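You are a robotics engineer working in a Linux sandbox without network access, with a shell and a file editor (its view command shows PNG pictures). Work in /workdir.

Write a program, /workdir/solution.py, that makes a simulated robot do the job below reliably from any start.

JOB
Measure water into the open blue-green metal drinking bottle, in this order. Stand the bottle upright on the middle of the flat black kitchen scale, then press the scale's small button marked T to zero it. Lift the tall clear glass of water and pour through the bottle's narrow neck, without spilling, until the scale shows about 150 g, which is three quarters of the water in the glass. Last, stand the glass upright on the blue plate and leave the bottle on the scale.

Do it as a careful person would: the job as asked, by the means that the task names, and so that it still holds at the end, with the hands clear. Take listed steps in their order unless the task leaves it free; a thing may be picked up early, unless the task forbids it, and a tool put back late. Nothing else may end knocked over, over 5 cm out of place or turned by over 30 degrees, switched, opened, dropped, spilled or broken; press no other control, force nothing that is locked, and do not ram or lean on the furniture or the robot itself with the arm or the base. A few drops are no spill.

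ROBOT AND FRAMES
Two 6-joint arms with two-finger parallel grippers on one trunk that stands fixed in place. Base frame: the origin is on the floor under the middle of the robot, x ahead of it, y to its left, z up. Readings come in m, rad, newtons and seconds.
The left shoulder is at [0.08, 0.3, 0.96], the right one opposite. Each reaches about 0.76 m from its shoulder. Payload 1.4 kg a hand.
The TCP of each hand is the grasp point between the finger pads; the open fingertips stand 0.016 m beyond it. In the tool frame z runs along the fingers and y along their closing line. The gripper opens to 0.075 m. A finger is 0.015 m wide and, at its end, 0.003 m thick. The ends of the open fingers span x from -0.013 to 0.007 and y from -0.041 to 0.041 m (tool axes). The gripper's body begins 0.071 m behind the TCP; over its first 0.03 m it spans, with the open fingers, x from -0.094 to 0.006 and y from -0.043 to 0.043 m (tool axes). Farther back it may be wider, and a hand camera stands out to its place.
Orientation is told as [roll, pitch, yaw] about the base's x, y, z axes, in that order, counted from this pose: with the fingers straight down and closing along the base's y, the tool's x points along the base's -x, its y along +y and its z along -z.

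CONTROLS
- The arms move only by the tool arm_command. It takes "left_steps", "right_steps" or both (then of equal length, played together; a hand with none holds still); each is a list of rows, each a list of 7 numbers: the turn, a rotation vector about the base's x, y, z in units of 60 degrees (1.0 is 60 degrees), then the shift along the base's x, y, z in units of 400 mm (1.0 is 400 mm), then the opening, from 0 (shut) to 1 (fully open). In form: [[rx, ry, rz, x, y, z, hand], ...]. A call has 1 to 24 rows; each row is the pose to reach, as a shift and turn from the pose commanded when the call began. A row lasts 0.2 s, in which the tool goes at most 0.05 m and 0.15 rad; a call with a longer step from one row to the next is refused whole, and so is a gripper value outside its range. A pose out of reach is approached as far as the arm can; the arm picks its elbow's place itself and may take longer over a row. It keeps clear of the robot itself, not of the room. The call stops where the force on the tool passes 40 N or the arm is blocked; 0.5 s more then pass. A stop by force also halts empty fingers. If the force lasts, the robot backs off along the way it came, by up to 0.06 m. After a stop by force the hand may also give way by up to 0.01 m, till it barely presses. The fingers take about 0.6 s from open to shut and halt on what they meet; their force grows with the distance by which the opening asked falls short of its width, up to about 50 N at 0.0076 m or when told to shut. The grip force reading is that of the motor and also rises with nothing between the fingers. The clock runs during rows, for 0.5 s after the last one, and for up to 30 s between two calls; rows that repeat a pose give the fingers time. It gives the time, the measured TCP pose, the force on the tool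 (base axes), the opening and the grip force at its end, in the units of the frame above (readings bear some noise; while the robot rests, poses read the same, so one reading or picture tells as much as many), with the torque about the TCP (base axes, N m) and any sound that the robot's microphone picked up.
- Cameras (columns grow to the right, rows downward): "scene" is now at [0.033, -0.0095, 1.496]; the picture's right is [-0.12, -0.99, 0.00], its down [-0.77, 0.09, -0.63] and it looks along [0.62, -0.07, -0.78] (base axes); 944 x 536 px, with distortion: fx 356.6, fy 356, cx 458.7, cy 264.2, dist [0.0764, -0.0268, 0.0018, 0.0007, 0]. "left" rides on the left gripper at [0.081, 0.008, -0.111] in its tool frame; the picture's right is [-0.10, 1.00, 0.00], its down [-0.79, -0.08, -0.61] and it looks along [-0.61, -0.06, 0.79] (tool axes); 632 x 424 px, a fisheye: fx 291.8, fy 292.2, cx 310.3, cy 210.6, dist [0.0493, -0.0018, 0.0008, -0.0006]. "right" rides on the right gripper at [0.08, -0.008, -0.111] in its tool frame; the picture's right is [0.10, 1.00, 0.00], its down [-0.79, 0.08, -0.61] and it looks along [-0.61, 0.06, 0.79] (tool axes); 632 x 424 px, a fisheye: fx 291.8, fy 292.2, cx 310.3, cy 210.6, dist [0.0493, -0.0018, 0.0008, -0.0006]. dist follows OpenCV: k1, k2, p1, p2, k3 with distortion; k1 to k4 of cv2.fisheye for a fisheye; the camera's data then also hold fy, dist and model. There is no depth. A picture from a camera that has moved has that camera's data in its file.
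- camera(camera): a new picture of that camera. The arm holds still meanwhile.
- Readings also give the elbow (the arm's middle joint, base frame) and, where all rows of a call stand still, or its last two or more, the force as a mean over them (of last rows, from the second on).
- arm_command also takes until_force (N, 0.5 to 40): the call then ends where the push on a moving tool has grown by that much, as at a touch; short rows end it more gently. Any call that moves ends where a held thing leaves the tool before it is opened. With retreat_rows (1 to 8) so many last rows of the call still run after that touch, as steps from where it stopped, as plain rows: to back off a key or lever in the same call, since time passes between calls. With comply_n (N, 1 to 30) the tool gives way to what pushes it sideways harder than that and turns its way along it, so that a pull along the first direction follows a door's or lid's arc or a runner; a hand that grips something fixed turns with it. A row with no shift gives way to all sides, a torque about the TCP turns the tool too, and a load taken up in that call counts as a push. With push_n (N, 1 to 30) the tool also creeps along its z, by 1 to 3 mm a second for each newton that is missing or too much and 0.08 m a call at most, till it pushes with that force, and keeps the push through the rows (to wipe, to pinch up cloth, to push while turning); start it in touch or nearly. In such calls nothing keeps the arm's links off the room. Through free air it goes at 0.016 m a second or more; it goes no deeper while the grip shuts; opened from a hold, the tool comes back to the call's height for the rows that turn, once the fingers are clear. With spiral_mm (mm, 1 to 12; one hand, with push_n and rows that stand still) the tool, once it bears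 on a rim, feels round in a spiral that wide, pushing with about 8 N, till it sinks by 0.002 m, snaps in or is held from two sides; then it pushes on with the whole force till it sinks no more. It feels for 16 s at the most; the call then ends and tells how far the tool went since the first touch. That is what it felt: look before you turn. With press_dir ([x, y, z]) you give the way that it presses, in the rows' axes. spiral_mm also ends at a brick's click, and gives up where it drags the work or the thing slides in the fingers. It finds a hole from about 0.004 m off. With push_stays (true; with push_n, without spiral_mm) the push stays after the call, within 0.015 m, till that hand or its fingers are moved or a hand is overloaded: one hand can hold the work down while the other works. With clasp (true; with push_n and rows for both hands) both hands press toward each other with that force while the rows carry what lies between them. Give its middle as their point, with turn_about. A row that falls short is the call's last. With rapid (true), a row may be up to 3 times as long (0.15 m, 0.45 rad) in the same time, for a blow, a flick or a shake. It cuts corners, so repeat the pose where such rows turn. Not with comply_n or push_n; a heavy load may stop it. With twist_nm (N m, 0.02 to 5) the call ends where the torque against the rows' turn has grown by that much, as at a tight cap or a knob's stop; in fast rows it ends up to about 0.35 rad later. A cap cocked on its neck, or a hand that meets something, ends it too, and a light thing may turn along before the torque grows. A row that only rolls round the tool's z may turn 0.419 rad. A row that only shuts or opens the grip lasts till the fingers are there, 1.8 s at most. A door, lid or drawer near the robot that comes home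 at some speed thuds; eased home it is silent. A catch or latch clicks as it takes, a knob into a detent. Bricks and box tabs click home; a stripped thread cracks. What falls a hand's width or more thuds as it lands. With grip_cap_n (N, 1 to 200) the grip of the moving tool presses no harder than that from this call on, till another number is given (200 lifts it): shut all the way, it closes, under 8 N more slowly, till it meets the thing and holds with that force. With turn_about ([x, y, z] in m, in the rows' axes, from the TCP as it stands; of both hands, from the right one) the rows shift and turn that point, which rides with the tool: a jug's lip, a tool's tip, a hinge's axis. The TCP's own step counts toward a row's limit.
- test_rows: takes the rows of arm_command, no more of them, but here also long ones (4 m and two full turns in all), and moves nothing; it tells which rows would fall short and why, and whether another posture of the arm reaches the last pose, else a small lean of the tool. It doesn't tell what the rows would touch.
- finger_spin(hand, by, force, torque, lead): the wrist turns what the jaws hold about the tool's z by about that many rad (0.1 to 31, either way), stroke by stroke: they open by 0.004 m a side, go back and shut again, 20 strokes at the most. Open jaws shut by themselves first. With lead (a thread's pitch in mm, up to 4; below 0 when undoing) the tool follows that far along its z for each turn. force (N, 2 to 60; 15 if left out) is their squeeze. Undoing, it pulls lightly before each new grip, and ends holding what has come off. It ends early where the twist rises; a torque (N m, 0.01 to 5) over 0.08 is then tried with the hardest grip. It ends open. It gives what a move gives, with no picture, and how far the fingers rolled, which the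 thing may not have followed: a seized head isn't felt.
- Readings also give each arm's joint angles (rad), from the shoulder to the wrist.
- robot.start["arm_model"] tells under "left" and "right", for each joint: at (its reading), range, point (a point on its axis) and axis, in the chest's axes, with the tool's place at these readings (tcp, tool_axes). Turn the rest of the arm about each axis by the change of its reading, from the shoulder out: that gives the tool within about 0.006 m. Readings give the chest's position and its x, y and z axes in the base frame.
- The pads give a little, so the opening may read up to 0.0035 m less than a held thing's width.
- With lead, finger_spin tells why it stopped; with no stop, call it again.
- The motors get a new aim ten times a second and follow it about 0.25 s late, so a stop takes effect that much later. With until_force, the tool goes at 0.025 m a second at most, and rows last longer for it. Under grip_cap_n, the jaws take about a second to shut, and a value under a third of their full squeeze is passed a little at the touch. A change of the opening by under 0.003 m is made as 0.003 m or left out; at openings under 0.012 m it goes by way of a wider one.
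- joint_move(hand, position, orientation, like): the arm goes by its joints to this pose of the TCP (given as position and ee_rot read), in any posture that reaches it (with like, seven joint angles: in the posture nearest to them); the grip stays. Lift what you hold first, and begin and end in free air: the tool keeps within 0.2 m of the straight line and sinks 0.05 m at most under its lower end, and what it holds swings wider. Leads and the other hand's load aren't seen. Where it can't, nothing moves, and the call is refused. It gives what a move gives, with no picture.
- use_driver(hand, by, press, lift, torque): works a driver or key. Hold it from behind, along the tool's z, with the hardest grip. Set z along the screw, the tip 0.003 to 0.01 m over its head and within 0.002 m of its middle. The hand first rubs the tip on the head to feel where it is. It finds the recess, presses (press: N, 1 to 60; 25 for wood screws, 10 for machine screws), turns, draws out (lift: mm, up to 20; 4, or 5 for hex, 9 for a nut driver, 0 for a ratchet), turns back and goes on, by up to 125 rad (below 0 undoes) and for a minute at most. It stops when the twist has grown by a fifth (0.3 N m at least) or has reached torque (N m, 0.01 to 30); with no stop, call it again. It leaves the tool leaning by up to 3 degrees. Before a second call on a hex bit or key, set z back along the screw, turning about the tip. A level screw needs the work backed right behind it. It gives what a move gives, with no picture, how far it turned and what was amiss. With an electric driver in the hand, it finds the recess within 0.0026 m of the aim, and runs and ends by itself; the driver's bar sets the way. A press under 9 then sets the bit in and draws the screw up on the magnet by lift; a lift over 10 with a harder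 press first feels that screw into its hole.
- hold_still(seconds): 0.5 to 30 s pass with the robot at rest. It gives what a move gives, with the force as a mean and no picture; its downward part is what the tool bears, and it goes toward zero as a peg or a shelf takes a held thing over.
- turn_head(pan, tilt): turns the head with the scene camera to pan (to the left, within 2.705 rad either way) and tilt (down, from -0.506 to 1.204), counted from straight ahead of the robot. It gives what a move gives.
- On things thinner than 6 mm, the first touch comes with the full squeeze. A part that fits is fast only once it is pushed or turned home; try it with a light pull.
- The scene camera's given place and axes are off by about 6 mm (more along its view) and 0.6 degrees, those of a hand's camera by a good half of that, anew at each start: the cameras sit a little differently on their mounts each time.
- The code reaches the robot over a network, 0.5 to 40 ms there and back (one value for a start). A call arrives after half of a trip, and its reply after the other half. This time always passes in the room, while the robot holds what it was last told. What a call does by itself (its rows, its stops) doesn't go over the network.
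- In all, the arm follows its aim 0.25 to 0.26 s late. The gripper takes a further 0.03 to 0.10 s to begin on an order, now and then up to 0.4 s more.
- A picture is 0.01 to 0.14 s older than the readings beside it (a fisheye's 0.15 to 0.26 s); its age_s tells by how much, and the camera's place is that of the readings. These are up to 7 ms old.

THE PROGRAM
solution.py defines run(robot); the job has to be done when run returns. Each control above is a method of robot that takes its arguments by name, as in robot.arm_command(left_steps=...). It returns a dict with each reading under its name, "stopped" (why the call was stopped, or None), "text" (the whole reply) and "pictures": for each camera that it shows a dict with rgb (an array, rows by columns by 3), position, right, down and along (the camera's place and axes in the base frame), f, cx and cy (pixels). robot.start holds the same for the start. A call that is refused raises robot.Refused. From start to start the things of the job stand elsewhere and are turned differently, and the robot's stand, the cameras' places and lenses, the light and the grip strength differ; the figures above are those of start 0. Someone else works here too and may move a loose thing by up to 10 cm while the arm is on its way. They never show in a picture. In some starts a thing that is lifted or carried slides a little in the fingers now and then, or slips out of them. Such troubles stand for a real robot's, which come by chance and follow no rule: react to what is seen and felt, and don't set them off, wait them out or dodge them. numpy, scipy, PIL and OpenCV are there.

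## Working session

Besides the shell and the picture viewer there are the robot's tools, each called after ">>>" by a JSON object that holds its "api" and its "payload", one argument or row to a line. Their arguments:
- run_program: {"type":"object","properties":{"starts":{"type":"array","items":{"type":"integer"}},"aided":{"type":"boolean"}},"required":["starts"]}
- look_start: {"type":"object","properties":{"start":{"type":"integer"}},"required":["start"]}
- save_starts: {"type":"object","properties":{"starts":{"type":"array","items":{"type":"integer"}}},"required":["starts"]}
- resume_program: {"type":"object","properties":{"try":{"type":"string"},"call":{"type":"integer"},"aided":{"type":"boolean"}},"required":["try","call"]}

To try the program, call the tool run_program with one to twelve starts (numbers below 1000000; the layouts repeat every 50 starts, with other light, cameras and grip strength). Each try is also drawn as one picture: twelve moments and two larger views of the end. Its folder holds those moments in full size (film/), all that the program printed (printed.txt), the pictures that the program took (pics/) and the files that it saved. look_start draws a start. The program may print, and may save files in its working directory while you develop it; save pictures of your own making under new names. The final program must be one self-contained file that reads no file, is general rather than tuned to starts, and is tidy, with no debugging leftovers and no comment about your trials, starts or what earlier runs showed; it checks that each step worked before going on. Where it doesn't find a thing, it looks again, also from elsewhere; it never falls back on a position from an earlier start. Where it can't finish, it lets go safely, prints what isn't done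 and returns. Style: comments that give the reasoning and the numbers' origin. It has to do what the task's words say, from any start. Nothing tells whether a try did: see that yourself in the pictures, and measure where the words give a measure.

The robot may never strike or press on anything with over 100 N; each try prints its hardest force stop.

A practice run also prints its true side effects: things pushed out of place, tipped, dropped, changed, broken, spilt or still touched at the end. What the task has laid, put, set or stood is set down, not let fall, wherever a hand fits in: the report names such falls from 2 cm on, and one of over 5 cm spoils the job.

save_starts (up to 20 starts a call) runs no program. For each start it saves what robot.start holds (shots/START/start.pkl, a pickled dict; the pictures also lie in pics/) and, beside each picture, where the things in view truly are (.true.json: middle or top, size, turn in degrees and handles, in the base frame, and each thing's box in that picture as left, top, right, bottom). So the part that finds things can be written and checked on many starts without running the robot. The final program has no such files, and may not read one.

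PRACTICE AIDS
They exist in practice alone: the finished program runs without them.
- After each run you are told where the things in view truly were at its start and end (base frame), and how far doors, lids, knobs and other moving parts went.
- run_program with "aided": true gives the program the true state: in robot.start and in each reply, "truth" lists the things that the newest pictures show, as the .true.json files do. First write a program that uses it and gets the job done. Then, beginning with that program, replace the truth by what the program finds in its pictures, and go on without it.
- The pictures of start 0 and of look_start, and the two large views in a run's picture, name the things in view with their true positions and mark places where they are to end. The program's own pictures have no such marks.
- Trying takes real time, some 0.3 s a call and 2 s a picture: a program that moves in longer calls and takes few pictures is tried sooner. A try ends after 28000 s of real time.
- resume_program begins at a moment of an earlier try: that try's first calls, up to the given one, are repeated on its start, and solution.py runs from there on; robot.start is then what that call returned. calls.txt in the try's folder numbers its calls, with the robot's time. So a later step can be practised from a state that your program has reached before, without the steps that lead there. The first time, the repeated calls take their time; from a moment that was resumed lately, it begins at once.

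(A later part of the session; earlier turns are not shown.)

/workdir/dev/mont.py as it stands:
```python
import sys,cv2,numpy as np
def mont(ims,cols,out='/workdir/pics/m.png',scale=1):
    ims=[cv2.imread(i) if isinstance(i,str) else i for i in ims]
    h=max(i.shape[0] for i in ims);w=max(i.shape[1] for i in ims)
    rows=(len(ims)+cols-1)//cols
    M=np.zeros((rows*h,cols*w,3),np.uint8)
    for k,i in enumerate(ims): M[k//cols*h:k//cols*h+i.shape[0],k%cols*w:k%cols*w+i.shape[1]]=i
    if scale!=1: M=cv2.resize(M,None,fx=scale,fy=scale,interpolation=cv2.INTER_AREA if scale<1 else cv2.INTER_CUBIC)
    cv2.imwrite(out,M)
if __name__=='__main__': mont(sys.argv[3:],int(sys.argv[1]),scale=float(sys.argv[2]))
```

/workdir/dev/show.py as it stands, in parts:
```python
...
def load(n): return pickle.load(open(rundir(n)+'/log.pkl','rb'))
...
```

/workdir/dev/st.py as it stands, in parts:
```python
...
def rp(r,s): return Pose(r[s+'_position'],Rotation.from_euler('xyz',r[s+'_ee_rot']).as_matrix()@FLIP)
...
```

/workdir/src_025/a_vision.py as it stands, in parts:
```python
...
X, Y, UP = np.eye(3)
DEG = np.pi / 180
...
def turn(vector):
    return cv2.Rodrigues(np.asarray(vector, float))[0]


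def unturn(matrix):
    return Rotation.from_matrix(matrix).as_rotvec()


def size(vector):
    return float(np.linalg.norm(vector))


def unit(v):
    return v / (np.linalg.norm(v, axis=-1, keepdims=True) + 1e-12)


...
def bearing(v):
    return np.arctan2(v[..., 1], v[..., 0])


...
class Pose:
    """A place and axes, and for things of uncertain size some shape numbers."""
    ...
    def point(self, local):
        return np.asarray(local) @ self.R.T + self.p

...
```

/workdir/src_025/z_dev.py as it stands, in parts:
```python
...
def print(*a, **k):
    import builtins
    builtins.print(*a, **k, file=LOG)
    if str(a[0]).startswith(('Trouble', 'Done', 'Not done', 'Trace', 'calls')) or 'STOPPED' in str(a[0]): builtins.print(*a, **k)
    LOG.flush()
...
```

```bash
cd /workdir && grep -n "" runs/026_start30/notes.txt | sed -n 1,140p | cut -c1-220; cat dev/reach.py; cat dev/lib.py | head -80
```

```text
1:left mount 0.95 [-2.  -4.2  2.7] [ 0.3 -0.1 -0.1]
2:right mount 0.95 [-0.2  5.5 -4.8] [-0.1 -0.2  0.1]
3:0 c10 survey [[1.0,0.45],[0.92,0.17],[0.86,0.38],[0.96,0.3]] bl[16.1 4.9 0. ] bo[11.5 3.8 0.5] gl[14.1 4.4 0. ]
4:pick bottle yaw off 0 cost 0.06
5:1 c12 follow [0.9,0.39] bo[11.6 3.8 0.5]
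6:2 c13 sight [0.95] err[5.6 2.1 7.6][0.5 -1.8 1.2] bo[11.5 3.8 0.5]
7:3 c17 follow [0.92,0.33] bo[11.5 3.8 0.5]
8:4 c18 sight [0.96] err[6.1 2.3 8.3][0.6 -1.6 1.2] bo[11.5 3.8 0.5]
9:5 c20 sight [0.98] err[5.8 2.5 7.6][0.6 -1.8 1.5] bo[11.5 3.8 0.5]
10:6 c22 sight [0.86] err[5.5 1.3 7.1][0.6 -2.2 1.1] bo[11.5 3.8 0.5]
11:7 c29 grip [] bo[11.6 1.6 0.8]t0.4/1 (9.5, 9.5, 0.0) h[1.1 -1.1]p-8
12:8 c30 follow [1.0,0.4] sc[13.7 4.6 0. ]
13:9 c32 grip [] bo[11.5 1.7 1.2]t0.3/1 (9.1, 9.1, 0.0) h[1.1 -1.1]p-8
14:10 c34 grip [] bo[10.8 0.2 1.2]t0.7/1 (12.5, 12.5, 0.0) h[1.1 -1.1]p-8
15:11 c36 grip [] bo[11.1 0.6 2.1]t0.7/1 (10.8, 10.8, -1.0) h[1.1 -1.1]p-8
16:12 c38 grip [] bo[11.2 1. 3. ]t0.4/1 (12.3, 12.3, 0.0) h[1.1 -1.1]p-8
17:13 c40 grip [] bo[10.5 1.1 2.8]t0.2/1 (12.5, 12.5, -1.0) h[1.1 -1.1]p-8
18:14 c41 follow [0.82,0.36] sc[13.7 4.8 0. ]
19:15 c43 grip [] bo[11.6 3. 3.7] (12.3, 12.3, -1.0) h[1.1 -1.1]p-8
20: sank [12, 8, 4, 3, 3] 
21:16 c56 survey [[0.93,0.23],[0.92,0.23],[1.0],[0.96,0.32]] bl[16.2 4.9 0. ] bo[13.8 4.3 0.5] gl[14. 4.5 0. ]
22:press [ 0. 40.  0.] 0.32
23:17 c59 follow [0.67,0.34] sc[13.9 4.8 0. ]
24:18 c63 sight [0.79,0.62] err[9.7 1.4 3.4][0.2 -1.9 0.2] sc[13.7 4.6 0. ] bo[11.9 4.8 0.5]
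25:19 c67 sight [0.77,0.63] err[10.5 2.5 3.3][0.3 -1.9 0.4] sc[13.7 4.6 0. ] bo[12.2 4.4 0.5]
26: sank [14, 9, 6, 5, 4, 2, 2, 1] click
27:watch 0.05
28:20 c84 sight [0.89,0.8] err[7.6 0.6 2.9][0.5 -2.3 0.2] bo[13.8 4.3 0.5] sc[14.1 5.6 0. ]
29:21 c85 weigh [0.0] sc[13.7 4.6 0. ]
30:pick glass yaw off 0 cost 0.2
31:22 c87 follow [0.94,0.35] gl[14. 4.4 0. ]
32:23 c88 sight [0.88,0.86] err[1.6 3.7 12.7][1.6 -3.4 1.9] gl[14. 4.5 0. ] bo[13.7 3. 0.5]
33:24 c91 follow [0.9,0.3] gl[14. 4.4 0. ]
34:25 c92 sight [0.84,0.86] err[4.8 3. 13.1][1.7 -3.3 2.3] gl[14. 4.5 0. ] bo[14.6 3.6 0.5]
35:26 c94 sight [0.81,0.84] err[9. 3.7 13.9][1.7 -3.1 2.6] gl[14. 4.5 0. ] bo[15.7 5. 0.5]
36:27 c96 sight [0.66,0.84] err[5.3 1.7 13.4][1.8 -3. 2.3] gl[14. 4.5 0. ] bo[13.9 3.6 0.5]
37:28 c108 grip [] gl[16.1 4.2 3.4]t1.4/1 (0.44, 0.35, -6.0) h[0.8 0.1]p-9
38:29 c109 follow [0.98,0.24] bo[13.9 4.2 0.5]
39:pour [  5. -15.] 4.84
40:30 c115 grip [] gl[14.2 6.3 3.6]t0.7/2 (0.48, 0.48, -1.0) h[0.8 -0.1]p-10
41:31 c118 grip [] gl[14.8 6. 3.9]t0.2/2 (0.35, 0.35, 0.5) h[0.8 -0.1]p-10
42:32 c124 grip [] gl[14.2 3.5 4.6]t1.0/2 (0.43, 0.37, -2.5) h[0.8 -0.1]p-10
43:33 c126 grip [] gl[15.6 3.6 4.5]t0.5/3 (0.37, 0.31, -3.0) h[0.8 -0.1]p-10
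44:34 c128 grip [] gl[14.6 5.1 4.7]t0.3/3 (0.37, 0.31, -6.0) h[0.8 -0. ]p-10
45:35 c129 sight [0.94,0.0] err[3.6 2. 9.6][1.5 -2. 1.8] bo[13.8 4.3 0.5] gl[15.1 5.4 0.2]t1.3/3
46:36 c134 grip [] gl[13.6 4.9 1. ]t13.3/13 (0.54, 0.54, -1.0) h[0.8 -0.2]p-10
47:37 c138 grip [] gl[13.5 5.3 0.2]t24.8/24 (0.51, 0.51, -1.5) h[0.8 -0. ]p-10
48:38 c139 sight [0.96,0.5] err[3. 2.4 9.9][1.2 -2.1 2. ] bo[13.8 4.3 0.5] gl[13.4 5.8 0.3]t24.9/24
49:39 c144 grip [] gl[13.4 5.9 1.3]t38.0/37 (0.36, 0.35, -6.5) h[0.8 -0.2]p-9
50:40 c147 grip [] gl[14.9 6.3 1.6]t44.9/45 (0.44, 0.44, -0.5) h[0.8 0.2]p-9
51:41 c148 sight [0.91,0.5] err[1.5 0.7 8.1][1.1 -2.1 2. ] bo[13.8 4.3 0.5] gl[14.4 5. -0.1]t45.1/45
52:42 c152 grip [] gl[16. 7.1 -0.8]t56.6/56 (0.45, 0.45, 0.0) h[0.8 0.2]p-9
53:43 c154 grip [] gl[17.2 4.9 2.2]t56.8/56 (0.46, 0.46, -0.5) h[0.8 0.2]p-9
54:44 c156 grip [] gl[18.1 4.9 2.2]t57.4/57 (0.53, 0.53, 0.0) h[0.8 0.3]p-9
55:45 c158 grip [] gl[17.6 5.3 2.5]t56.0/56 (0.51, 0.51, -0.5) h[0.7 0.3]p-9
56:46 c160 grip [] gl[17.8 3.8 2.2]t56.1/56 (0.5, 0.5, -0.5) h[0.7 0.4]p-9
57:47 c162 grip [] gl[17.3 6.5 2.1]t57.2/57 (0.5, 0.5, -0.5) h[0.7 0.4]p-9
58: short [12.6  6.3  2.5] [ 0.5 -0.4 -0. ]
59:48 c163 sight [0.95,0.4] err[-1.6 -0.5 6.1][1.2 -2.2 2.7] bo[13.8 4.3 0.5] gl[15.2 5.9 0. ]t57.3/57
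60:49 c165 grip [] gl[15.1 6.7 -2.3]t56.2/56 (0.51, 0.51, 0.0) h[0.7 0.4]p-9
61:50 c167 grip [] gl[15.7 6.2 1.1]t56.3/56 (0.51, 0.51, -0.5) h[0.7 0.3]p-9
62:51 c169 grip [] gl[16. 7. -1.3]t56.8/56 (0.52, 0.52, 0.0) h[0.7 0.4]p-9
63:52 c171 grip [] gl[17.6 7. -2.5]t56.9/56 (0.41, 0.41, -0.5) h[0.7 0.5]p-9
64:53 c173 grip [] gl[16.1 6.7 -0.1]t56.9/56 (0.47, 0.47, -0.5) h[0.8 0.3]p-9
65:54 c175 grip [] gl[16.2 7.3 0.3]t57.0/56 (0.51, 0.51, -0.5) h[0.8 0.3]p-9
66: short [14.6  7.4  8.3] [ 0.5 -0.8 -0.1]
67:55 c176 sight [0.88,0.5] err[-2.2 -1.3 6. ][0.9 -2. 2.6] bo[13.8 4.3 0.5] gl[15.4 6.3 0.3]t57.1/56
68:56 c178 grip [] gl[14.6 5.2 -0.1]t56.1/56 (0.53, 0.53, -0.5) h[0.8 0.3]p-9
69:57 c180 grip [] gl[15.2 5.4 -2.8]t56.4/56 (0.49, 0.49, -0.5) h[0.8 0.3]p-9
70:58 c182 grip [] gl[16. 5.3 -4.7]t57.2/57 (0.53, 0.53, 0.0) h[0.8 0.3]p-9
71:59 c184 grip [] gl[14.4 3. 8.8]t56.0/55 (0.52, 0.52, -0.5) h[0.8 0.3]p-9
72:60 c186 grip [] gl[15.5 5.5 0.9]t56.7/56 (0.5, 0.5, -0.5) h[0.7 0.3]p-9
73:61 c188 grip [] gl[14.7 3.9 4.9]t56.9/56 (0.53, 0.53, -0.5) h[0.7 0.4]p-9
74: short [15.3  9.   5.6] [ 0.1 -0.3 -0.3]
75:62 c189 sight [0.98,0.4] err[-3. -0.1 6.8][1.2 -2. 2.8] bo[13.8 4.3 0.5] gl[15.2 5.2 -0.4]t56.6/56
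76:63 c191 grip [] gl[15. 5.4 -0.1]t56.5/56 (0.51, 0.51, -0.5) h[0.8 0.3]p-9
77:64 c193 grip [] gl[14.6 6.4 1. ]t56.9/57 (0.52, 0.52, -0.5) h[0.8 0.2]p-9
78:65 c195 grip [] gl[15.7 5.1 1.5]t57.0/57 (0.51, 0.51, -0.5) h[0.7 0.4]p-9
79:66 c197 grip [] gl[15.5 5.5 1.7]t56.9/56 (0.53, 0.53, -0.5) h[0.7 0.3]p-9
80:67 c199 grip [] gl[15.4 4.5 5.5]t56.5/56 (0.51, 0.51, -0.5) h[0.7 0.3]p-9
81:68 c201 grip [] gl[15. 5.7 -0.2]t56.5/56 (0.5, 0.5, -0.5) h[0.8 0.3]p-9
82: short [15.7  8.1  5.6] [ 0.1 -1.  -0.1]
83:69 c202 sight [0.95,0.4] err[-3. -0.5 7.4][1.3 -2.4 2.8] bo[13.8 4.3 0.5] gl[15.1 5.3 0.5]t56.6/56
84:70 c204 grip [] gl[16.2 3.7 1.6]t53.8/53 (0.58, 0.58, -0.5) h[0.8 0.3]p-9
85:71 c206 grip [] gl[15.3 4.2 1.2]t54.3/54 (0.6, 0.6, 0.0) h[0.7 0.4]p-9
86:72 c208 grip [] gl[14.7 3.8 1.8]t54.7/54 (0.55, 0.55, -0.5) h[0.7 0.4]p-9
87:73 c210 grip [] gl[14.1 4.8 2.2]t55.2/55 (0.63, 0.63, -1.0) h[0.8 0.3]p-9
88:74 c212 grip [] gl[14.5 3.4 1.7]t54.2/54 (0.57, 0.57, -0.5) h[0.7 0.3]p-9
89:75 c214 grip [] gl[14.6 3.6 3.9]t54.4/54 (0.62, 0.62, -0.5) h[0.8 0.3]p-9
90: short [14.2  8.1  6.6] [-0.1 -0.9 -0.1]
91:76 c222 grip [] gl[10. 0.3 -2.2]t29.4/29 (0.57, 0.57, -1.0) h[0.8 0.1]p-9
92:77 c225 grip [] gl[9.6 4.3 -2.2]t29.4/29 (0.47, 0.47, -1.0) h[0.8 -0.2]p-9
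93:78 c233 grip [] gl[12.1 1.8 -2.5]t3.3/3 (0.5, 0.43, -2.0) h[0.8 0.1]p-10
94:79 c235 grip [] gl[11.7 2.1 -1.8]t0.2/3 (0.36, 0.25, -4.0) h[0.8 0.1]p-10
95:Trouble: the lip does not come to rest over the mouth.
96:80 c241 grip [] gl[11.6 1.2 -4.3]t0.5/2 (0.48, 0.39, -3.5) h[0.8 0. ]p-10
97:81 c245 grip [] gl[12.2 0.9 -4. ]t0.4/3 (0.34, 0.34, -1.0) h[0.8 0. ]p-10
98: sank [29, 25, 20, 15, 11, 9, 4, 1, -3, -4, -4] 
99:82 c269 survey [[0.93,0.13],[0.88,0.15],[1.0],[0.93,0.32]] bl[16.1 5.1 0. ] bo[13.9 4.3 0.5] gl[14.2 4.2 0. ]
100:watch 0.05
101:83 c272 sight [0.88,0.83] err[8.8 2.9 3.2][0.6 -2.2 0.7] bo[13.9 4.3 0.5] sc[14.2 5.5 0. ]
102:84 c273 weigh [0.0] sc[13.6 4.6 0. ]
103:pick glass yaw off 0 cost 0.2
104:85 c275 follow [0.93,0.33] gl[14.3 4.1 0. ]
105:86 c276 sight [0.86,0.86] err[2.3 3.8 11.9][1.9 -3.5 2. ] gl[14.2 4.2 0. ] bo[12.7 3.3 0.5]
106:87 c279 follow [0.87,0.26] gl[14.2 4.1 0. ]
107:88 c280 sight [0.8,0.86] err[4.9 2.8 12.6][1.8 -3.3 2.3] gl[14.2 4.2 0. ] bo[14.4 3.3 0.5]
108:89 c282 sight [0.66,0.81] err[6.5 2.6 12.8][1.8 -3.2 2.3] gl[14.2 4.2 0. ] bo[15. 3.7 0.5]
109:90 c284 sight [0.68,0.83] err[6.6 2. 13.2][1.8 -3. 2.5] gl[14.2 4.2 0. ] bo[14.7 3.8 0.5]
110:91 c297 grip [] gl[16.9 5.2 2.8]t1.7/1 (0.36, 0.36, -0.5) h[-2.3 1.2]p-10
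111:92 c298 follow [0.99,0.24] bo[13.9 4.3 0.5]
112:pour [  5. -15.] 4.5
113:93 c304 grip [] gl[16.2 6.1 2.8]t0.5/2 (0.44, 0.44, -1.0) h[-2.3 1.2]p-10
114:94 c307 grip [] gl[15.3 6.5 3.9]t0.5/3 (0.38, 0.38, -1.0) h[-2.3 1.3]p-10
115:95 c313 grip [] gl[15.2 4.2 3.7]t1.2/2 (0.48, 0.41, -2.0) h[-2.3 1.4]p-10
116:96 c316 grip [] gl[14.8 6.1 4.4]t0.3/3 (0.39, 0.35, -3.5) h[-2.3 1.1]p-11
117:97 c317 sight [0.9,0.0] err[4.7 2. 9.9][1.7 -2.2 2.4] bo[13.9 4.3 0.5] gl[15.1 6.3 0.6]t0.5/3
118:98 c322 grip [] gl[14.3 5.6 0.6]t13.5/13 (0.39, 0.38, -2.0) h[-2.3 1. ]p-10
119:99 c326 grip [] gl[14.8 6. 2.3]t25.2/24 (0.47, 0.47, -1.5) h[-2.3 1.4]p-11
120:100 c327 sight [0.94,0.5] err[4.1 1.4 8.1][1.4 -2.2 2.4] bo[13.9 4.3 0.5] gl[14.4 5.5 0.2]t25.1/24
121:101 c332 grip [] gl[13.7 5.4 -1. ]t38.1/37 (0.39, 0.19, -3.0) h[-2.3 1.4]p-9
122:102 c335 grip [] gl[15.8 5.1 -1. ]t44.8/44 (0.5, 0.25, -2.5) h[0.1 1.9]p-9
123:103 c337 grip [] gl[15.8 4.9 -0.9]t45.1/45 (0.5, 0.5, 0.0) h[0.1 2.2]p-8
124:104 c339 grip [] gl[16.4 3.2 -0.9]t45.1/45 (0.47, 0.47, 0.5) h[0.1 2.4]p-8
125:105 c341 grip [] gl[15.6 3.3 -0.9]t45.0/45 (0.39, 0.39, 1.0) h[0. 2.7]p-8
126:106 c342 sight [0.87,0.5] err[2.8 2.5 7.9][1.3 -2.2 2.6] bo[13.9 4.3 0.5] gl[15.6 4.9 -1.1]t45.0/45
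127:107 c346 grip [] gl[16.8 6.7 -12.3]t56.2/56 (0.54, 0.54, -0.5) h[0.3 0.8]p-7
128:108 c348 grip [] gl[19.9 5.4 -0.1]t57.2/57 (0.51, 0.51, 1.0) h[0.1 2.6]p-8
129:109 c350 grip [] gl[19. 5.8 1.1]t56.2/56 (0.52, 0.52, 1.0) h[0. 2.8]p-8
130:110 c352 grip [] gl[18.8 7.2 1.4]t56.5/56 (0.55, 0.55, 1.0) h[0. 2.7]p-8
131:111 c354 grip [] gl[18.9 6.6 1.1]t56.5/56 (0.53, 0.53, 1.0) h[0. 2.8]p-8
132:112 c356 grip [] gl[18.9 7.9 0.9]t57.3/57 (0.52, 0.52, 1.0) h[0. 2.8]p-8
133: short [6.9 3.8 5.5] [ 0.6 -0.4  0.1]
134:113 c357 sight [0.9,0.45] err[-0.6 0.1 6.7][0.9 -2.2 3.2] bo[13.9 4.3 0.5] gl[16.4 6. -0.1]t57.7/57
135:114 c359 grip [] gl[16.2 6.2 0.6]t55.8/55 (0.53, 0.53, 1.0) h[0. 2.7]p-8
136:115 c361 grip [] gl[17. 6.8 0.6]t56.5/56 (0.56, 0.56, 1.0) h[0.1 2.7]p-8
137:116 c363 grip [] gl[17. 7.1 0.3]t56.8/56 (0.52, 0.5, 1.5) h[0. 2.7]p-8
138:117 c365 grip [] gl[17.1 7.2 0.5]t56.8/56 (0.56, 0.56, 1.0) h[0. 2.9]p-8
139:118 c367 grip [] gl[17. 6.2 0.6]t56.8/56 (0.53, 0.51, 1.5) h[0. 2.7]p-8
140:119 c369 grip [] gl[16.9 6.3 0.7]t56.8/56 (0.54, 0.52, 1.5) h[0. 2.7]p-8
import sys;sys.path.insert(0,'/workdir/dev')
from show import *
from st import rp
np.set_printoptions(precision=1,suppress=True,linewidth=200)
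R=[]
for d in sorted(glob.glob('runs/02[3-9]_start*')):
    L=pickle.load(open(d+'/log.pkl','rb'));C=L['calls']
    for n in L['notes']:
        if n['tag']=='sight' and n['cam']=='right' and n['things'][0][0]=='Bottle' and (Pose(*n['carrier'])*Pose(*n['hold'])).tilt>.95:
            r=[c[2] for c in C[:n['call']] if 'right_position' in c[2]][-1];T={t['name']:t for t in C[n['call']][2]['truth']};P=rp(r,'right');H=Pose(*n['hold'])
            off=np.r_[n['things'][0][1][:2]-T['drinking bottle']['centre'][:2],0];V=Pose(*n['carrier'])
            e=V.p-off-P.p;u=unit(P.p-[.06,-.3,.96]);eg=np.array(T['tall glass']['centre'])-(P*H).point(.075*UP)
            print(d[5:].ljust(12),'tcp err',e*1000,'along',round(e@u*1000,1),'glass along',round(eg@u*1000,1),'rot',unturn(V.R@P.R.T)/DEG,'elbow',round(180-r['right_joint angles'][3]/DEG),'q',np.array(r['right_joint angles'])/DEG,'mz',round(n['mount'][0][2]*1000))
            R.append(e@u*1000);break
print(np.mean(R),np.std(R))
import glob,pickle,json,sys,time
for f in sorted(glob.glob('/workdir/src/[a-y]_*.py')): exec(compile(open(f).read(),f,'exec'))
sys.path.insert(0,'/workdir/dev')
from mont import mont
np.set_printoptions(precision=3,suppress=True,linewidth=200)
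def draw(view,things,scale=2,crop=None,text=''):
    im=cv2.resize((np.clip(view.rgb/255,0,1)**.8*255).astype(np.uint8)[...,::-1],None,fx=scale,fy=scale,interpolation=cv2.INTER_CUBIC);A=[]
    for th in things:
        for _,kind,_,_,uv,m in view.trace(th):
            off,w=view.edges(kind,uv,m,2);A.append(uv)
            for p,o,x in zip(uv,off,w):
                cv2.circle(im,tuple((((p+.5)*scale-.5)*4).round().astype(int)),4,(0,255,0) if x>0 and abs(o)<1.2 else(0,0,255),-1,cv2.LINE_AA,2)
    if crop:
        A=np.concatenate(A) if A else np.zeros((1,2));c=((A.min(0)+A.max(0))/2*scale).astype(int);w,h=crop
        x=int(np.clip(c[0]-w//2,0,im.shape[1]-w));y=int(np.clip(c[1]-h//2,0,im.shape[0]-h));im=im[y:y+h,x:x+w].copy()
    cv2.putText(im,text,(5,im.shape[0]-8),0,.6,(0,255,255),1)
    return im
```

```bash
cd /workdir && cat > dev/placed.py <<'EOF'
import sys;sys.path.insert(0,'/workdir/dev')
from show import *
from st import rp
np.set_printoptions(precision=1,suppress=True,linewidth=200)
for d in sorted(glob.glob(sys.argv[1])):
    L=pickle.load(open(d+'/log.pkl','rb'));C=L['calls'];N=L['notes']
    S=[i for i,n in enumerate(N) if n['tag']=='survey']
    if len(S)<2: continue
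    def truth(k): return {t['name']:t for t in C[k][2]['truth']}
    T=truth(N[S[1]]['call']);sc=np.array(T['kitchen scale']['centre']);yaw=0
    th={t[0]:t for t in N[S[1]]['things']}
    if 'Scale' not in th or 'Bottle' not in th: continue
    seat=sc+th['Scale'][2]@[.018,0,0];b=np.array(T['drinking bottle']['centre'])
    u=unit((seat-[.06,-.3,0])*[1,1,0]);v=np.cross(UP,u)
    est=th['Bottle'][1]-Pose(th['Scale'][1],th['Scale'][2]).point([.018,0,0])
    g=[n for n in N[S[0]:S[1]] if n['tag']=='grip'][-1];Tg=truth(g['call']);bg=np.array(Tg['drinking bottle']['centre']) if 'drinking bottle' in Tg else b*np.nan
    sc0=[n for n in N[S[0]:S[1]] if n['tag'] in('follow','survey') and any(t[0]=='Scale' for t in n['things'])][0];sc0=[t for t in sc0['things'] if t[0]=='Scale'][0]
    eg=g['things'][0][1]-Pose(sc0[1],sc0[2]).point([.018,0,0])
    f=lambda x:np.array([x@u,x@v])*1000
    print(d[5:].ljust(12),'dist',round(size((seat-[.06,-.3,0])[:2]),3),'true',f(b-seat),'seen',f(est),'last grip est',f(eg),'true',f(bg-seat),'tilt',Tg.get('drinking bottle',{}).get('tilt'))
EOF
python3 dev/placed.py 'runs/02[3-6]_start*'; python3 - <<'EOF'
import pickle,numpy as np
np.set_printoptions(precision=4,suppress=True,linewidth=200)
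s=pickle.load(open('/workdir/shots/30/start.pkl','rb'))
m=s['arm_model']['right']
for k in m: print(k,np.array(m[k]))
EOF
```

```text
at [-0.003   0.4662  0.      1.6289  1.0556  1.5725 -0.0054]
range [[-2.5831  3.0194]
 [-1.5359  2.0595]
 [ 0.      0.    ]
 [ 0.0349  3.0543]
 [-1.5359  1.5359]
 [ 0.0349  3.1067]
 [-2.0595  2.0595]]
point [[ 0.06   -0.3    -0.0409]
 [ 0.08   -0.3     0.    ]
 [ 0.08   -0.3     0.    ]
 [ 0.1986 -0.3004  0.2358]
 [ 0.4408 -0.3011  0.1652]
 [ 0.4796 -0.3012  0.0908]
 [ 0.4398 -0.3012  0.0559]]
axis [[ 0.      0.      1.    ]
 [ 0.003   1.      0.    ]
 [ 0.      0.      0.    ]
 [ 0.003   1.      0.    ]
 [ 0.003   1.      0.    ]
 [-1.      0.003   0.009 ]
 [-0.009  -0.0018 -1.    ]]
slides [False False False False False False False]
tcp [ 0.3946 -0.3015 -0.0747]
tool_axes [[-1.     -0.0024  0.009 ]
 [-0.0024  1.     -0.0018]
 [-0.009  -0.0018 -1.    ]]Traceback (most recent call last):
  File "/workdir/dev/placed.py", line 10, in <module>
    T=truth(N[S[1]]['call']);sc=np.array(T['kitchen scale']['centre']);yaw=0
                                         ~^^^^^^^^^^^^^^^^^
KeyError: 'kitchen scale'
```

```bash
cd /workdir && python3 dev/reach.py | cut -c1-200; cat dev/t_plan.py; cat dev/show.py
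```

```text
023_start0   tcp err [  9.    0.2 -19. ] along 2.1 glass along 4.8 rot [ 0.8  2.9 -0.1] elbow 142 q [ 30.6  52.1   0.   38.4  -7.6 102.6 -58.8] mz -112
023_start32  tcp err [ 20.1  -2.6 -33.1] along 6.8 glass along 9.2 rot [-5.8  4.5  2.1] elbow 134 q [ 23.1  40.4   0.   46.   10.8  92.5 -53.8] mz -107
023_start4   tcp err [  7.7  -5.8 -26. ] along -3.9 glass along -3.7 rot [1.7 5.1 0.4] elbow 115 q [ 17.2  20.6   0.   64.7  26.   82.4 -64.3] mz -111
023_start8   tcp err [-3.5 -3.2 -5.4] along -6.1 glass along -6.0 rot [ 0.6  0.7 -1.5] elbow 120 q [ 26.3  25.5   0.   60.   30.2  78.5 -63.2] mz -113
024_start1   tcp err [-5.6  1.1  9.1] along -2.1 glass along 1.5 rot [-2.1 -4.7  1. ] elbow 135 q [ 19.6  35.    0.   45.   38.9  78.7 -58. ] mz -111
024_start10  tcp err [-8.   2.9 12.5] along -3.1 glass along 6.1 rot [ 0.2 -4.6  1.5] elbow 126 q [ 15.2  29.8   0.   53.6  36.9  78.8 -61.6] mz -112
024_start11  tcp err [  2.7  -4.9 -12.2] along -3.5 glass along -1.1 rot [-0.5  2.2 -0.4] elbow 106 q [ 22.4  15.5   0.   73.9  24.2  78.5 -63. ] mz -113
024_start2   tcp err [-3.8 -6.1 -6.2] along -7.3 glass along -5.4 rot [ 3.5  1.7 -0.5] elbow 132 q [ 21.2  32.7   0.   48.3  34.5  82.4 -64.6] mz -109
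024_start3   tcp err [-8.9  1.5 10.5] along -4.7 glass along 0.1 rot [ 2.3 -3.4  0.8] elbow 136 q [ 20.2  36.1   0.   44.   39.8  79.9 -62.9] mz -120
024_start5   tcp err [  2.1  -1.9 -12. ] along -2.8 glass along 0.1 rot [ 0.1  2.  -2.1] elbow 133 q [ 30.2  37.3   0.   47.1  21.1  84.4 -60.8] mz -111
024_start7   tcp err [ 1.9  1.3 -9.5] along -0.6 glass along 3.4 rot [ 0.5  1.3 -2.1] elbow 149 q [ 29.5  55.8   0.   31.2  -1.7 101.3 -57. ] mz -112
024_start9   tcp err [  4.4  -1.9 -16.6] along -2.3 glass along -1.4 rot [-0.2  2.9 -0.4] elbow 125 q [ 21.1  28.1   0.   54.8  29.8  78.8 -63.3] mz -113
025_start17  tcp err [-4.   0.3 -1.6] along -3.8 glass along -1.7 rot [ 1.7 -0.1  0.1] elbow 117 q [ 25.8  23.3   0.   63.2  30.3  79.6 -63.5] mz -102
025_start20  tcp err [-1.8  2.  -4.6] along -2.1 glass along -3.4 rot [-2.4 -0.  -1.4] elbow 141 q [ 28.9  53.3   0.   39.2 -10.1 100.4 -54.2] mz -112
025_start21  tcp err [-1.4  2.3 -7.5] along -2.5 glass along -2.4 rot [1.5 0.2 0.1] elbow 148 q [ 29.6  55.5   0.   32.   -1.5 103.1 -57.2] mz -109
025_start25  tcp err [ 14.4   0.9 -32.6] along 2.4 glass along -0.4 rot [-0.4  5.6 -0.4] elbow 139 q [ 29.8  48.5   0.   40.5  -3.8 101.  -58.6] mz -107
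025_start28  tcp err [-10.2   3.5  15.3] along -3.1 glass along -1.5 rot [ 1.5 -4.3 -0.6] elbow 123 q [ 24.6  28.1   0.   57.   35.2  76.3 -62.9] mz -112
025_start33  tcp err [  9.   -6.8 -27.9] along -5.2 glass along -7.0 rot [-0.5  5.9  1.5] elbow 113 q [ 29.3  19.5   0.   67.4  24.4  85.8 -62.3] mz -106
025_start6   tcp err [-3.4 -0.3  1.2] along -2.8 glass along -2.1 rot [ 0.7 -0.7 -1.6] elbow 111 q [ 21.3  18.7   0.   69.5  29.4  79.6 -62.8] mz -107
025_start7   tcp err [ 2.6  3.3 -6.7] along 1.7 glass along -1.4 rot [-0.5  2.  -2.8] elbow 136 q [ 28.4  50.1   0.   44.4  -9.8  99.9 -56.7] mz -112
026_start12  tcp err [-1.9  1.1 -5.5] along -3.1 glass along -2.5 rot [-0.3  0.  -1.8] elbow 129 q [ 19.2  30.9   0.   50.7  34.9  79.1 -62.7] mz -107
026_start13  tcp err [-10.2  -0.9   5.7] along -7.8 glass along -5.7 rot [ 3.9 -1.3 -1. ] elbow 130 q [ 26.5  35.6   0.   50.2  25.2  88.7 -61.4] mz -114
026_start14  tcp err [  5.1  -2.6 -19. ] along -2.7 glass along -4.4 rot [-2.   2.9 -0.2] elbow 134 q [ 25.3  33.7   0.   46.4  33.   80.9 -61.1] mz -115
026_start15  tcp err [-6.9 -1.1  0.8] along -6.4 glass along -5.3 rot [ 2.8 -0.8  0.2] elbow 122 q [ 15.5  26.6   0.   57.6  33.9  81.3 -64.4] mz -116
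026_start16  tcp err [  0.   -1.7 -10.8] along -3.9 glass along -4.5 rot [-0.2  1.5 -2.1] elbow 128 q [ 20.   29.5   0.   52.1  34.4  79.9 -63.5] mz -114
026_start18  tcp err [-2.4 -2.7 -8.5] along -5.7 glass along -5.3 rot [ 1.2  1.8 -2.6] elbow 130 q [ 19.8  31.    0.   50.4  33.7  79.2 -64.6] mz -104
026_start19  tcp err [-4.7 -0.7 -1.4] along -4.9 glass along -4.3 rot [ 1.8  0.1 -1.1] elbow 112 q [ 21.9  19.8   0.   67.6  29.9  80.7 -63.7] mz -117
026_start22  tcp err [  1.8  -4.1 -15.8] along -4.6 glass along -8.0 rot [ 3.8  3.6 -0.8] elbow 121 q [ 17.   25.2   0.   58.7  31.2  83.8 -66.6] mz -115
026_start23  tcp err [  0.2  -2.4 -13. ] along -4.8 glass along -6.8 rot [ 0.6  2.4 -0.5] elbow 125 q [ 20.   28.3   0.   54.6  31.5  80.6 -63.4] mz -115
026_start26  tcp err [-2.9  6.   0. ] along -0.2 glass along -2.3 rot [-4.9 -2.1  1.1] elbow 144 q [ 26.3  56.5   0.   36.2 -13.   89.7 -49.8] mz -106
026_start30  tcp err [-15.5  -4.7   6.1] along -13.9 glass along -13.8 rot [ 1.2 -2.2  2.7] elbow 152 q [ 29.1  59.6   0.   28.1  -2.5 103.3 -56.6] mz -117
026_start37  tcp err [-8.8 -2.8  0.7] along -8.7 glass along -8.2 rot [ 4.4 -0.5 -0.1] elbow 150 q [ 29.6  58.5   0.   30.3  -4.1 106.5 -60.9] mz -117
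-3.412579467297398 3.6374679656351505
import sys;sys.path.insert(0,'dev')
from lib import *
class Rb: pass
class Stop(Exception): pass
def stop(*a,**k): raise Stop
import builtins,io,contextlib
np.set_printoptions(precision=0)
for s in (0,1,4,5,6,8,10,11,14,17,19,22,29,32,33,37,39):
    r=Rb();r.start=pickle.load(open(f'shots/{s}/start.pkl','rb'));j=Job(r)
    T={t['name']:t for t in json.load(open(f'shots/{s}/pics/000_scene.true.json'))['things']}
    for th,n in((j.scale,'kitchen scale'),(j.bottle,'drinking bottle'),(j.glass,'tall glass')): th.p=np.r_[T[n]['centre'][:2],.91]
    j.plate.p=j.scale.p+[.125,-.19,0];j.expect=lambda t:0
    for a in(j.left,j.right): a.go=stop;a.mount=Pose([.08,0,-.111])
    f=io.StringIO()
    def tr(g,*a):
        try:
            with contextlib.redirect_stdout(f): g(*a)
        except Stop: pass
    tr(j.pick,j.left,j.bottle);j.bottle.p=j.place(j.bottle);tr(j.press_button);tr(j.watch);tr(j.pick,j.right,j.glass)
    j.right.hold=Pose([0,0,.106],attitude(0,PITCH)).inverse();tr(j.pour)
    pl=j.place(j.glass);y=j.right.toward(pl);st=[round(j.right.strain(Pose(pl+h*UP-b*heading(y),turn(y*UP))*j.right.hold.inverse()),2) for h,b in((.03,.01),(.015,0))]
    print(s,list(j.scale.p[:2].round(2).tolist()),f.getvalue().replace('\n',' | ').replace('yaw off','').replace('cost',''),st)
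import sys;sys.path.insert(0,'/workdir/dev')
from lib import *
import os
def rundir(n):
    n=str(n).split('s');return glob.glob(f'/workdir/runs/{int(n[0]):03d}_start'+(n[1] if n[1:] else '*'))[0]
def load(n): return pickle.load(open(rundir(n)+'/log.pkl','rb'))
def pic(L,k):
    p=L['calls'][k][2]['pictures'][L['calls'][k][1]['camera']];return {**p,'rgb':cv2.imdecode(p['rgb'],1)}
def noted(L,i):
    n=L['notes'][i];v=View(pic(L,n['call']),Pose(*n['carrier']),Pose(*n['mount']));T=[]
    for c,p,R,s in n['things']: t=globals()[c](p,R);t.shape=s;T.append(t)
    return v,T
if __name__=='__main__':
    cols,scale=int(sys.argv[1]),float(sys.argv[2]);o=[];cache={}
    for a in sys.argv[3:]:   # run:note[r]
        r,i=a.split(':');L=cache.setdefault(r,None) or load(r);cache[r]=L;raw=i.endswith('r');i=int(i.rstrip('r'))
        v,T=noted(L,i);tx=f"{a} {L['notes'][i]['tag']}"
        if v.fisheye: o.append(draw(v,[] if raw else T,1,None,tx))
        else:
            im=draw(v,[] if raw else T,2);c=(v.project(np.mean([t.p for t in T],0)+[0,0,.06])*2).astype(int)
            x=int(np.clip(c[0]-316,0,im.shape[1]-632));y=int(np.clip(c[1]-212,0,im.shape[0]-424));im=im[y:y+424,x:x+632].copy();cv2.putText(im,tx,(5,415),0,.6,(0,255,255),1);o.append(im)
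    mont(o,cols,scale=scale)
```

```bash
cd /workdir && python3 - <<'EOF'
import pickle
L=pickle.load(open('runs/026_start30/log.pkl','rb'));C=L['calls']
for k in (0,10,43,56):
    print(k,[(t['name'],t['centre']) for t in C[k][2]['truth']])
EOF
```

```text
Traceback (most recent call last):
  File "<stdin>", line 4, in <module>
KeyError: 'centre'
```

View /workdir/start0/pics/000_scene.png

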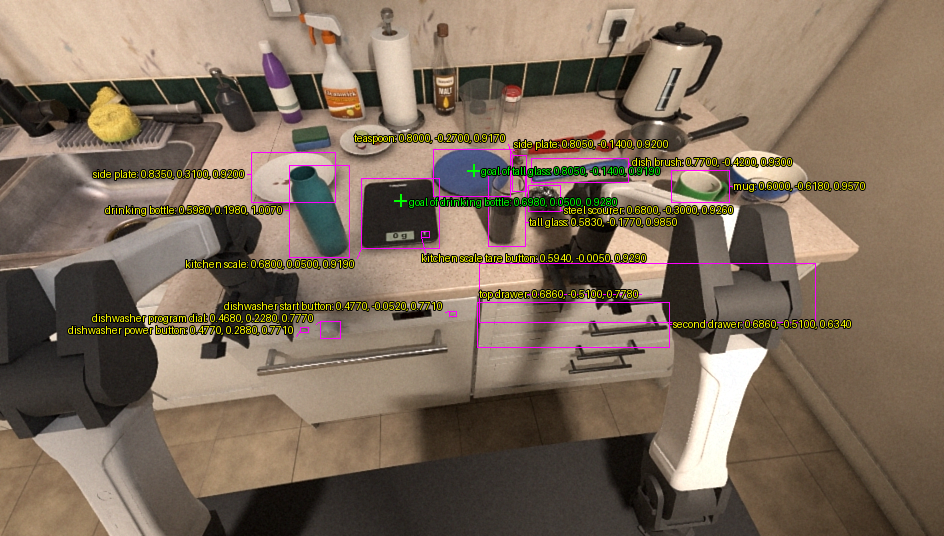

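```bash
cd /workdir && python3 - <<'EOF'
import pickle
L=pickle.load(open('runs/026_start30/log.pkl','rb'));C=L['calls']
for k in (0,56):
    print(k,[t for t in C[k][2]['truth'] if 'scale' in t['name'] or 'bottle' in t['name']])
EOF
```

```text
0 [{'name': 'drinking bottle', 'centre': [0.553, 0.277, 1.007], 'size': [0.068, 0.067, 0.195], 'yaw': -116.0, 'tilt': 0, 'foot_top_z': [0.91, 1.105]}, {'name': 'kitchen scale pan', 'top': [0.698, 0.05, 0.928], 'size': [0.146, 0.14], 'yaw': -90.0}, {'name': 'kitchen scale tare button', 'centre': [0.594, -0.005, 0.929], 'handles': [[0.594, -0.005, 0.931]], 'moves': 'slides', 'axis': [0.0, 0.0, -1.0], 'now': -0.0, 'shut_open': [0.0, 0.002]}]
56 [{'name': 'drinking bottle', 'centre': [0.687, 0.043, 1.025], 'size': [0.068, 0.067, 0.195], 'yaw': -133.0, 'tilt': 0, 'foot_top_z': [0.928, 1.123]}, {'name': 'kitchen scale pan', 'top': [0.698, 0.05, 0.928], 'size': [0.146, 0.14], 'yaw': -90.0}, {'name': 'kitchen scale tare button', 'centre': [0.594, -0.005, 0.929], 'handles': [[0.594, -0.005, 0.931]], 'moves': 'slides', 'axis': [0.0, 0.0, -1.0], 'now': -0.0, 'shut_open': [0.0, 0.002]}]
```

```bash
cd /workdir && sed -i "s/sc=np.array(T\['kitchen scale'\]\['centre'\]);yaw=0/sc=np.array(truth(0)['kitchen scale pan']['top'])/; s/seat=sc+th\['Scale'\]\[2\]@\[.018,0,0\];/seat=sc;/" dev/placed.py && python3 dev/placed.py 'runs/02[3-6]_start*'
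```

```text
023_start0   dist 0.728 true [-16.5   1.1] seen [-16.9   1.3] last grip est [-18.9   0.3] true [-17.8   2.9] tilt 1
023_start32  dist 0.685 true [-41.8 288.1] seen [-46.7 287.2] last grip est [-48.9 285.8] true [-44.  287.9] tilt 1
023_start4   dist 0.574 true [ 2.1 -2.9] seen [ 1.8 -2.6] last grip est [-0.6  0.6] true [0.1 3.2] tilt 1
023_start8   dist 0.573 true [ 2.9 -2.9] seen [ 2.7 -2.6] last grip est [-0.3  0.3] true [-0.5 -0.9] tilt 1
024_start1   dist 0.593 true [ 3.2 -2.6] seen [ 2.4 -3.7] last grip est [-1.   0.4] true [1.3 0.5] tilt 1
024_start10  dist 0.574 true [ 3.2 -0.1] seen [2.8 0.1] last grip est [ 1.7 -2.6] true [2.9 2.1] tilt 0
024_start2   dist 0.593 true [ 6.9 -6.5] seen [ 6.7 -6.1] last grip est [ 0.  -0.4] true [ 5.  -3.4] tilt 1
024_start3   dist 0.593 true [ 3.6 -1.7] seen [ 3.3 -2.2] last grip est [ 0.3 -0.5] true [0.4 0.9] tilt 1
024_start5   dist 0.642 true [ 3.9 -4.9] seen [ 3.5 -5.2] last grip est [-0.2 -0.5] true [ 2.2 -0.3] tilt 0
024_start7   dist 0.728 true [-14.1  -4.8] seen [-13.2  -5.3] last grip est [-18.1  -0.3] true [-16.1  -0.3] tilt 0
024_start9   dist 0.593 true [6.2 1.5] seen [5.1 1.1] last grip est [-1.1  1.6] true [3.4 5. ] tilt 1
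025_start17  dist 0.573 true [ 3.7 -3.5] seen [ 3.8 -3.6] last grip est [ 0.1 -1.2] true [ 3.1 -0.7] tilt 0
025_start20  dist 0.728 true [-14.8   0.1] seen [-13.4  -0.5] last grip est [-17.7   1.2] true [-16.4   3.3] tilt 0
025_start21  dist 0.728 true [-14.4  -1.2] seen [-14.5  -1.5] last grip est [-17.8   0.4] true [-16.9   2.4] tilt 1
025_start25  dist 0.728 true [-16.3  -4.7] seen [-16.   -4.7] last grip est [-18.2   0.5] true [-18.   -1.6] tilt 1
025_start28  dist 0.573 true [ 7. -2.] seen [ 6.2 -1.9] last grip est [-0.4  0.5] true [3.1 5.1] tilt 1
025_start33  dist 0.573 true [2.8 0.7] seen [2.  0.9] last grip est [0.2 0.5] true [1.2 3.9] tilt 1
025_start6   dist 0.548 true [ 4.  -5.4] seen [ 3.3 -5.2] last grip est [-0.1 -0.3] true [ 0.9 -0.5] tilt 1
025_start7   dist 0.728 true [-14.9  -4.4] seen [-14.6  -5. ] last grip est [-16.   -2.3] true [-17.6  -2.9] tilt 1
026_start12  dist 0.593 true [ 4.2 -5.2] seen [ 3.6 -5.5] last grip est [-0.4 -0.6] true [ 1.4 -1.7] tilt 1
026_start13  dist 0.616 true [ 6.2 -1.2] seen [ 5.9 -1.6] last grip est [ 0.1 -0.4] true [3.8 4.8] tilt 1
026_start14  dist 0.616 true [3.2 1.6] seen [2.5 1.8] last grip est [ 0.2 -1.4] true [1.6 4.9] tilt 1
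026_start15  dist 0.574 true [ 3.4 -2.3] seen [ 2.7 -2.6] last grip est [-0.3  0.7] true [2.6 1.2] tilt 1
026_start16  dist 0.593 true [ 0.9 -0.4] seen [ 0.7 -0.1] last grip est [0.1 1.2] true [-0.1  4.5] tilt 0
026_start18  dist 0.593 true [ 3.8 -6.2] seen [ 3.4 -6.4] last grip est [-0.2  1.2] true [-0.4 -0.9] tilt 1
026_start19  dist 0.548 true [ 4.5 -2.3] seen [ 3.8 -2.7] last grip est [ 0.  -0.3] true [3.6 0.4] tilt 1
026_start22  dist 0.574 true [10.4 -0.7] seen [ 9.9 -0.7] last grip est [ 0.1 -0.9] true [5.5 3.3] tilt 1
026_start23  dist 0.593 true [ 6.4 -5.2] seen [ 5.2 -4.3] last grip est [-0.4  0. ] true [2.7 1. ] tilt 0
026_start26  dist 0.728 true [-10.8  -0.9] seen [-11.3  -0.6] last grip est [-18.1  -0.8] true [-14.2   3.2] tilt 1
026_start30  dist 0.728 true [-13.   -0.8] seen [-13.1  -1.3] last grip est [-18.1  -0.1] true [-15.6   0.6] tilt 0
026_start37  dist 0.728 true [-15.   -6.6] seen [-14.4  -6.6] last grip est [-17.   -1.3] true [-18.   -1.6] tilt 1
```

```bash
cd /workdir && python3 - <<'EOF'
import sys;sys.path.insert(0,'/workdir/dev')
from show import *
from st import rp
np.set_printoptions(precision=1,suppress=True,linewidth=200)
for run in ('26s30','26s22','26s23'):
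    L=load(run);C=L['calls'];N=L['notes']
    S=[i for i,n in enumerate(N) if n['tag']=='survey']
    g=[n for n in N[S[0]:S[1]] if n['tag']=='grip'][-1];k0=g['call']
    P0=rp([c[2] for c in C[:k0] if 'left_position' in c[2]][-1],'left');y=bearing(P0.R[:,2]);R=turn(-y*UP)
    b0=np.array([t for t in C[k0][2]['truth'] if t['name']=='drinking bottle'][0]['centre'])
    H=Pose(*g['hold'])
    for k in range(k0+1,N[S[1]]['call']+1):
        r=C[k][2];b=[t for t in r.get('truth',[]) if t['name']=='drinking bottle']
        o=f'{run} {k} {C[k][0]}'
        if 'left_position' in r:
            P=rp(r,'left');o+=f" tcp {R@(P.p-P0.p)*1000} rot {R@unturn(P.R@P0.R.T)/DEG} foot {R@((P*H).p-(P0*H).p)*1000} open {r['left_opening']}"
        if b: o+=f" true {R@(np.array(b[0]['centre'])-b0)*1000} tilt {b[0]['tilt']}"
        print(o)
EOF
```

```text
26s30 44 arm_command tcp [ 0.2  0.2 -3.9] rot [0.2 0.1 0.1] foot [ 0.1  0.5 -3.9] open 0.067 true [ 0.  0. -4.] tilt 0
26s30 45 arm_command tcp [-0.2  0.2 -7.7] rot [-0.1  0.2 -0.1] foot [-0.6  0.1 -7.7] open 0.0666 true [-1.3  0.5 -7. ] tilt 0
26s30 46 arm_command tcp [  0.5  -0.4 -12. ] rot [0.1 0.2 0.3] foot [  0.1  -0.4 -12. ] open 0.0666 true [ -0.4   0.9 -11. ] tilt 1
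26s30 47 arm_command tcp [  0.8   0.4 -13.1] rot [-0.1 -0.3 -0.3] foot [  1.4   0.2 -13.1] open 0.0666 true [  0.   0. -12.] tilt 1
26s30 48 arm_command tcp [  1.3   0.2 -13. ] rot [-0.1 -0.9 -0.2] foot [  3.    0.1 -13.1] open 0.0666 true [  0.   0. -12.] tilt 1
26s30 49 arm_command tcp [  1.4   0.2 -13.6] rot [-0.  -1.2 -0.3] foot [  3.7   0.1 -13.7] open 0.0666 true [  0.9   0.4 -12. ] tilt 1
26s30 50 arm_command tcp [  1.5   0.1 -14.1] rot [-0.  -1.1 -0.3] foot [  3.6   0.  -14.2] open 0.075 true [  2.8   1.2 -13. ] tilt 0
26s30 51 arm_command tcp [-57.5  -0.4 -20.3] rot [-0.1  1.3 -0.3] foot [-59.9  -0.7 -20.2] open 0.075 true [  2.8   1.2 -13. ] tilt 0
26s30 52 arm_command tcp [-111.9   -1.2    8.4] rot [ 0.1 -1.2 -0.2] foot [-109.6   -0.9    8.3] open 0.075 true [  2.8   1.2 -13. ] tilt 0
26s30 53 arm_command tcp [-396.4   97.9   21.3] rot [-4.9  9.9 30.6] foot [-410.5   81.6   24.3] open 0.075 true [  2.8   1.2 -13. ] tilt 0
26s30 54 arm_command tcp [-549.2  149.6   22.5] rot [-7.9 17.1 47.3] foot [-569.4  120.2   29.8] open 0.075 true [  2.8   1.2 -13. ] tilt 0
26s30 55 turn_head tcp [-549.4  149.8   22.6] rot [-7.9 17.1 47.3] foot [-569.5  120.4   29.9] open 0.075 true [  2.8   1.2 -13. ] tilt 0
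26s30 56 camera true [  2.8   1.2 -13. ] tilt 0
26s22 41 arm_command tcp [ 0.7 -0.1 -0.4] rot [-0.1 -0.6  0.1] foot [ 1.9 -0.2 -0.4] open 0.0658 true [ 1.4 -0.2  0. ] tilt 1
26s22 42 arm_command tcp [ 0.7 -0.3 -3.3] rot [-0.1 -0.4  0.1] foot [ 1.4 -0.4 -3.3] open 0.0658 true [ 1.4 -0.2 -4. ] tilt 1
26s22 43 arm_command tcp [-0.3  1.2 -8.8] rot [ 0.1 -0.1  0.3] foot [-0.1  1.4 -8.8] open 0.0658 true [ 0.2  1.4 -9. ] tilt 1
26s22 44 arm_command tcp [ 0.1  0.6 -8.8] rot [ 0.1 -0.9  0.4] foot [ 1.9  0.8 -8.7] open 0.0658 true [ 1.6  1.2 -9. ] tilt 2
26s22 45 arm_command tcp [ 0.5  0.4 -8.3] rot [ 0.1 -1.6  0.4] foot [ 3.7  0.7 -8.2] open 0.0658 true [ 1.6  1.2 -8. ] tilt 2
26s22 46 arm_command tcp [ 0.7  0.1 -9.1] rot [ 0.1 -1.6  0.4] foot [ 3.8  0.3 -9. ] open 0.0658 true [ 1.6  1.2 -8. ] tilt 2
26s22 47 arm_command tcp [ 0.7  0.3 -9.2] rot [ 0.1 -1.6  0.4] foot [ 3.9  0.6 -9.1] open 0.075 true [  5.9   2.2 -10. ] tilt 0
26s22 48 arm_command tcp [-56.6  -1.7  -7.3] rot [-0.1 -0.6  0.5] foot [-55.5  -1.8  -7.3] open 0.075 true [  5.9   2.2 -10. ] tilt 0
26s22 49 arm_command tcp [-112.5   -4.3   16.7] rot [ 0.1 -1.7  0.2] foot [-109.2   -4.    16.9] open 0.075 true [  5.9   2.2 -10. ] tilt 0
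26s22 50 arm_command tcp [-395.2  102.2   25.2] rot [-5.5  7.7 37.6] foot [-405.2   90.4   26.1] open 0.075 true [  5.9   2.2 -10. ] tilt 0
26s22 51 arm_command tcp [-576.8  172.8   17.6] rot [-11.2  15.2  62. ] foot [-590.3  145.4   21.9] open 0.075 true [  5.9   2.2 -10. ] tilt 0
26s22 52 turn_head tcp [-576.8  172.8   17.6] rot [-11.2  15.2  62. ] foot [-590.3  145.4   21.9] open 0.075 true [  5.9   2.2 -10. ] tilt 0
26s22 53 camera true [  5.9   2.2 -10. ] tilt 0
26s23 44 arm_command tcp [ 0.4 -0.1 -3.4] rot [-0.  -0.2 -0.3] foot [ 0.8 -0.1 -3.4] open 0.0656 true [-0.3 -1.4 -2. ] tilt 0
26s23 45 arm_command tcp [-0.2 -0.5 -5.4] rot [-0.  -0.1 -0.2] foot [-0.1 -0.5 -5.4] open 0.0656 true [-0.3 -1.4 -4. ] tilt 0
26s23 46 arm_command tcp [  0.4   0.7 -11. ] rot [0.1 0.  0.2] foot [  0.3   0.9 -11. ] open 0.0656 true [  0.   0. -10.] tilt 0
26s23 47 arm_command tcp [  1.3   1.5 -12.7] rot [ 0.1 -0.5  0.2] foot [  2.2   1.7 -12.7] open 0.0656 true [  1.4  -0.3 -11. ] tilt 0
26s23 48 arm_command tcp [  1.7   1.7 -12.2] rot [ 0.1 -1.2  0.2] foot [  4.    2.  -12.2] open 0.0656 true [  2.2   0.3 -11. ] tilt 1
26s23 49 arm_command tcp [  2.3   0.5 -11.8] rot [ 0.1 -2.1  0.2] foot [  6.4   0.8 -11.7] open 0.0656 true [  2.8  -0.6 -11. ] tilt 2
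26s23 50 arm_command tcp [  2.6   0.1 -12.4] rot [ 0.1 -2.1  0.2] foot [  6.6   0.4 -12.3] open 0.0656 true [  3.6  -0.  -11. ] tilt 2
26s23 51 arm_command tcp [  2.3   0.7 -11.6] rot [ 0.1 -2.2  0.3] foot [  6.6   1.  -11.5] open 0.075 true [  7.2  -0.  -12. ] tilt 0
26s23 52 arm_command tcp [-55.2   0.4 -16.6] rot [ 0.1 -0.4  0.2] foot [-54.5   0.7 -16.6] open 0.075 true [  7.2  -0.  -12. ] tilt 0
26s23 53 arm_command tcp [-108.4   -1.    14.5] rot [ 0.1 -2.9  0.2] foot [-102.8   -0.7   14.6] open 0.075 true [  7.2  -0.  -12. ] tilt 0
26s23 54 arm_command tcp [-387.   120.    23.7] rot [-5.7  8.7 37.9] foot [-399.9  104.    25.4] open 0.075 true [  7.2  -0.  -12. ] tilt 0
26s23 55 arm_command tcp [-538.7  183.8   24.6] rot [-9.7 15.4 58. ] foot [-555.9  154.    29.6] open 0.075 true [  7.2  -0.  -12. ] tilt 0
26s23 56 turn_head tcp [-538.7  183.8   24.7] rot [-9.7 15.4 58.2] foot [-555.8  153.9   29.7] open 0.075 true [  7.2  -0.  -12. ] tilt 0
26s23 57 camera true [  7.2  -0.  -12. ] tilt 0
```

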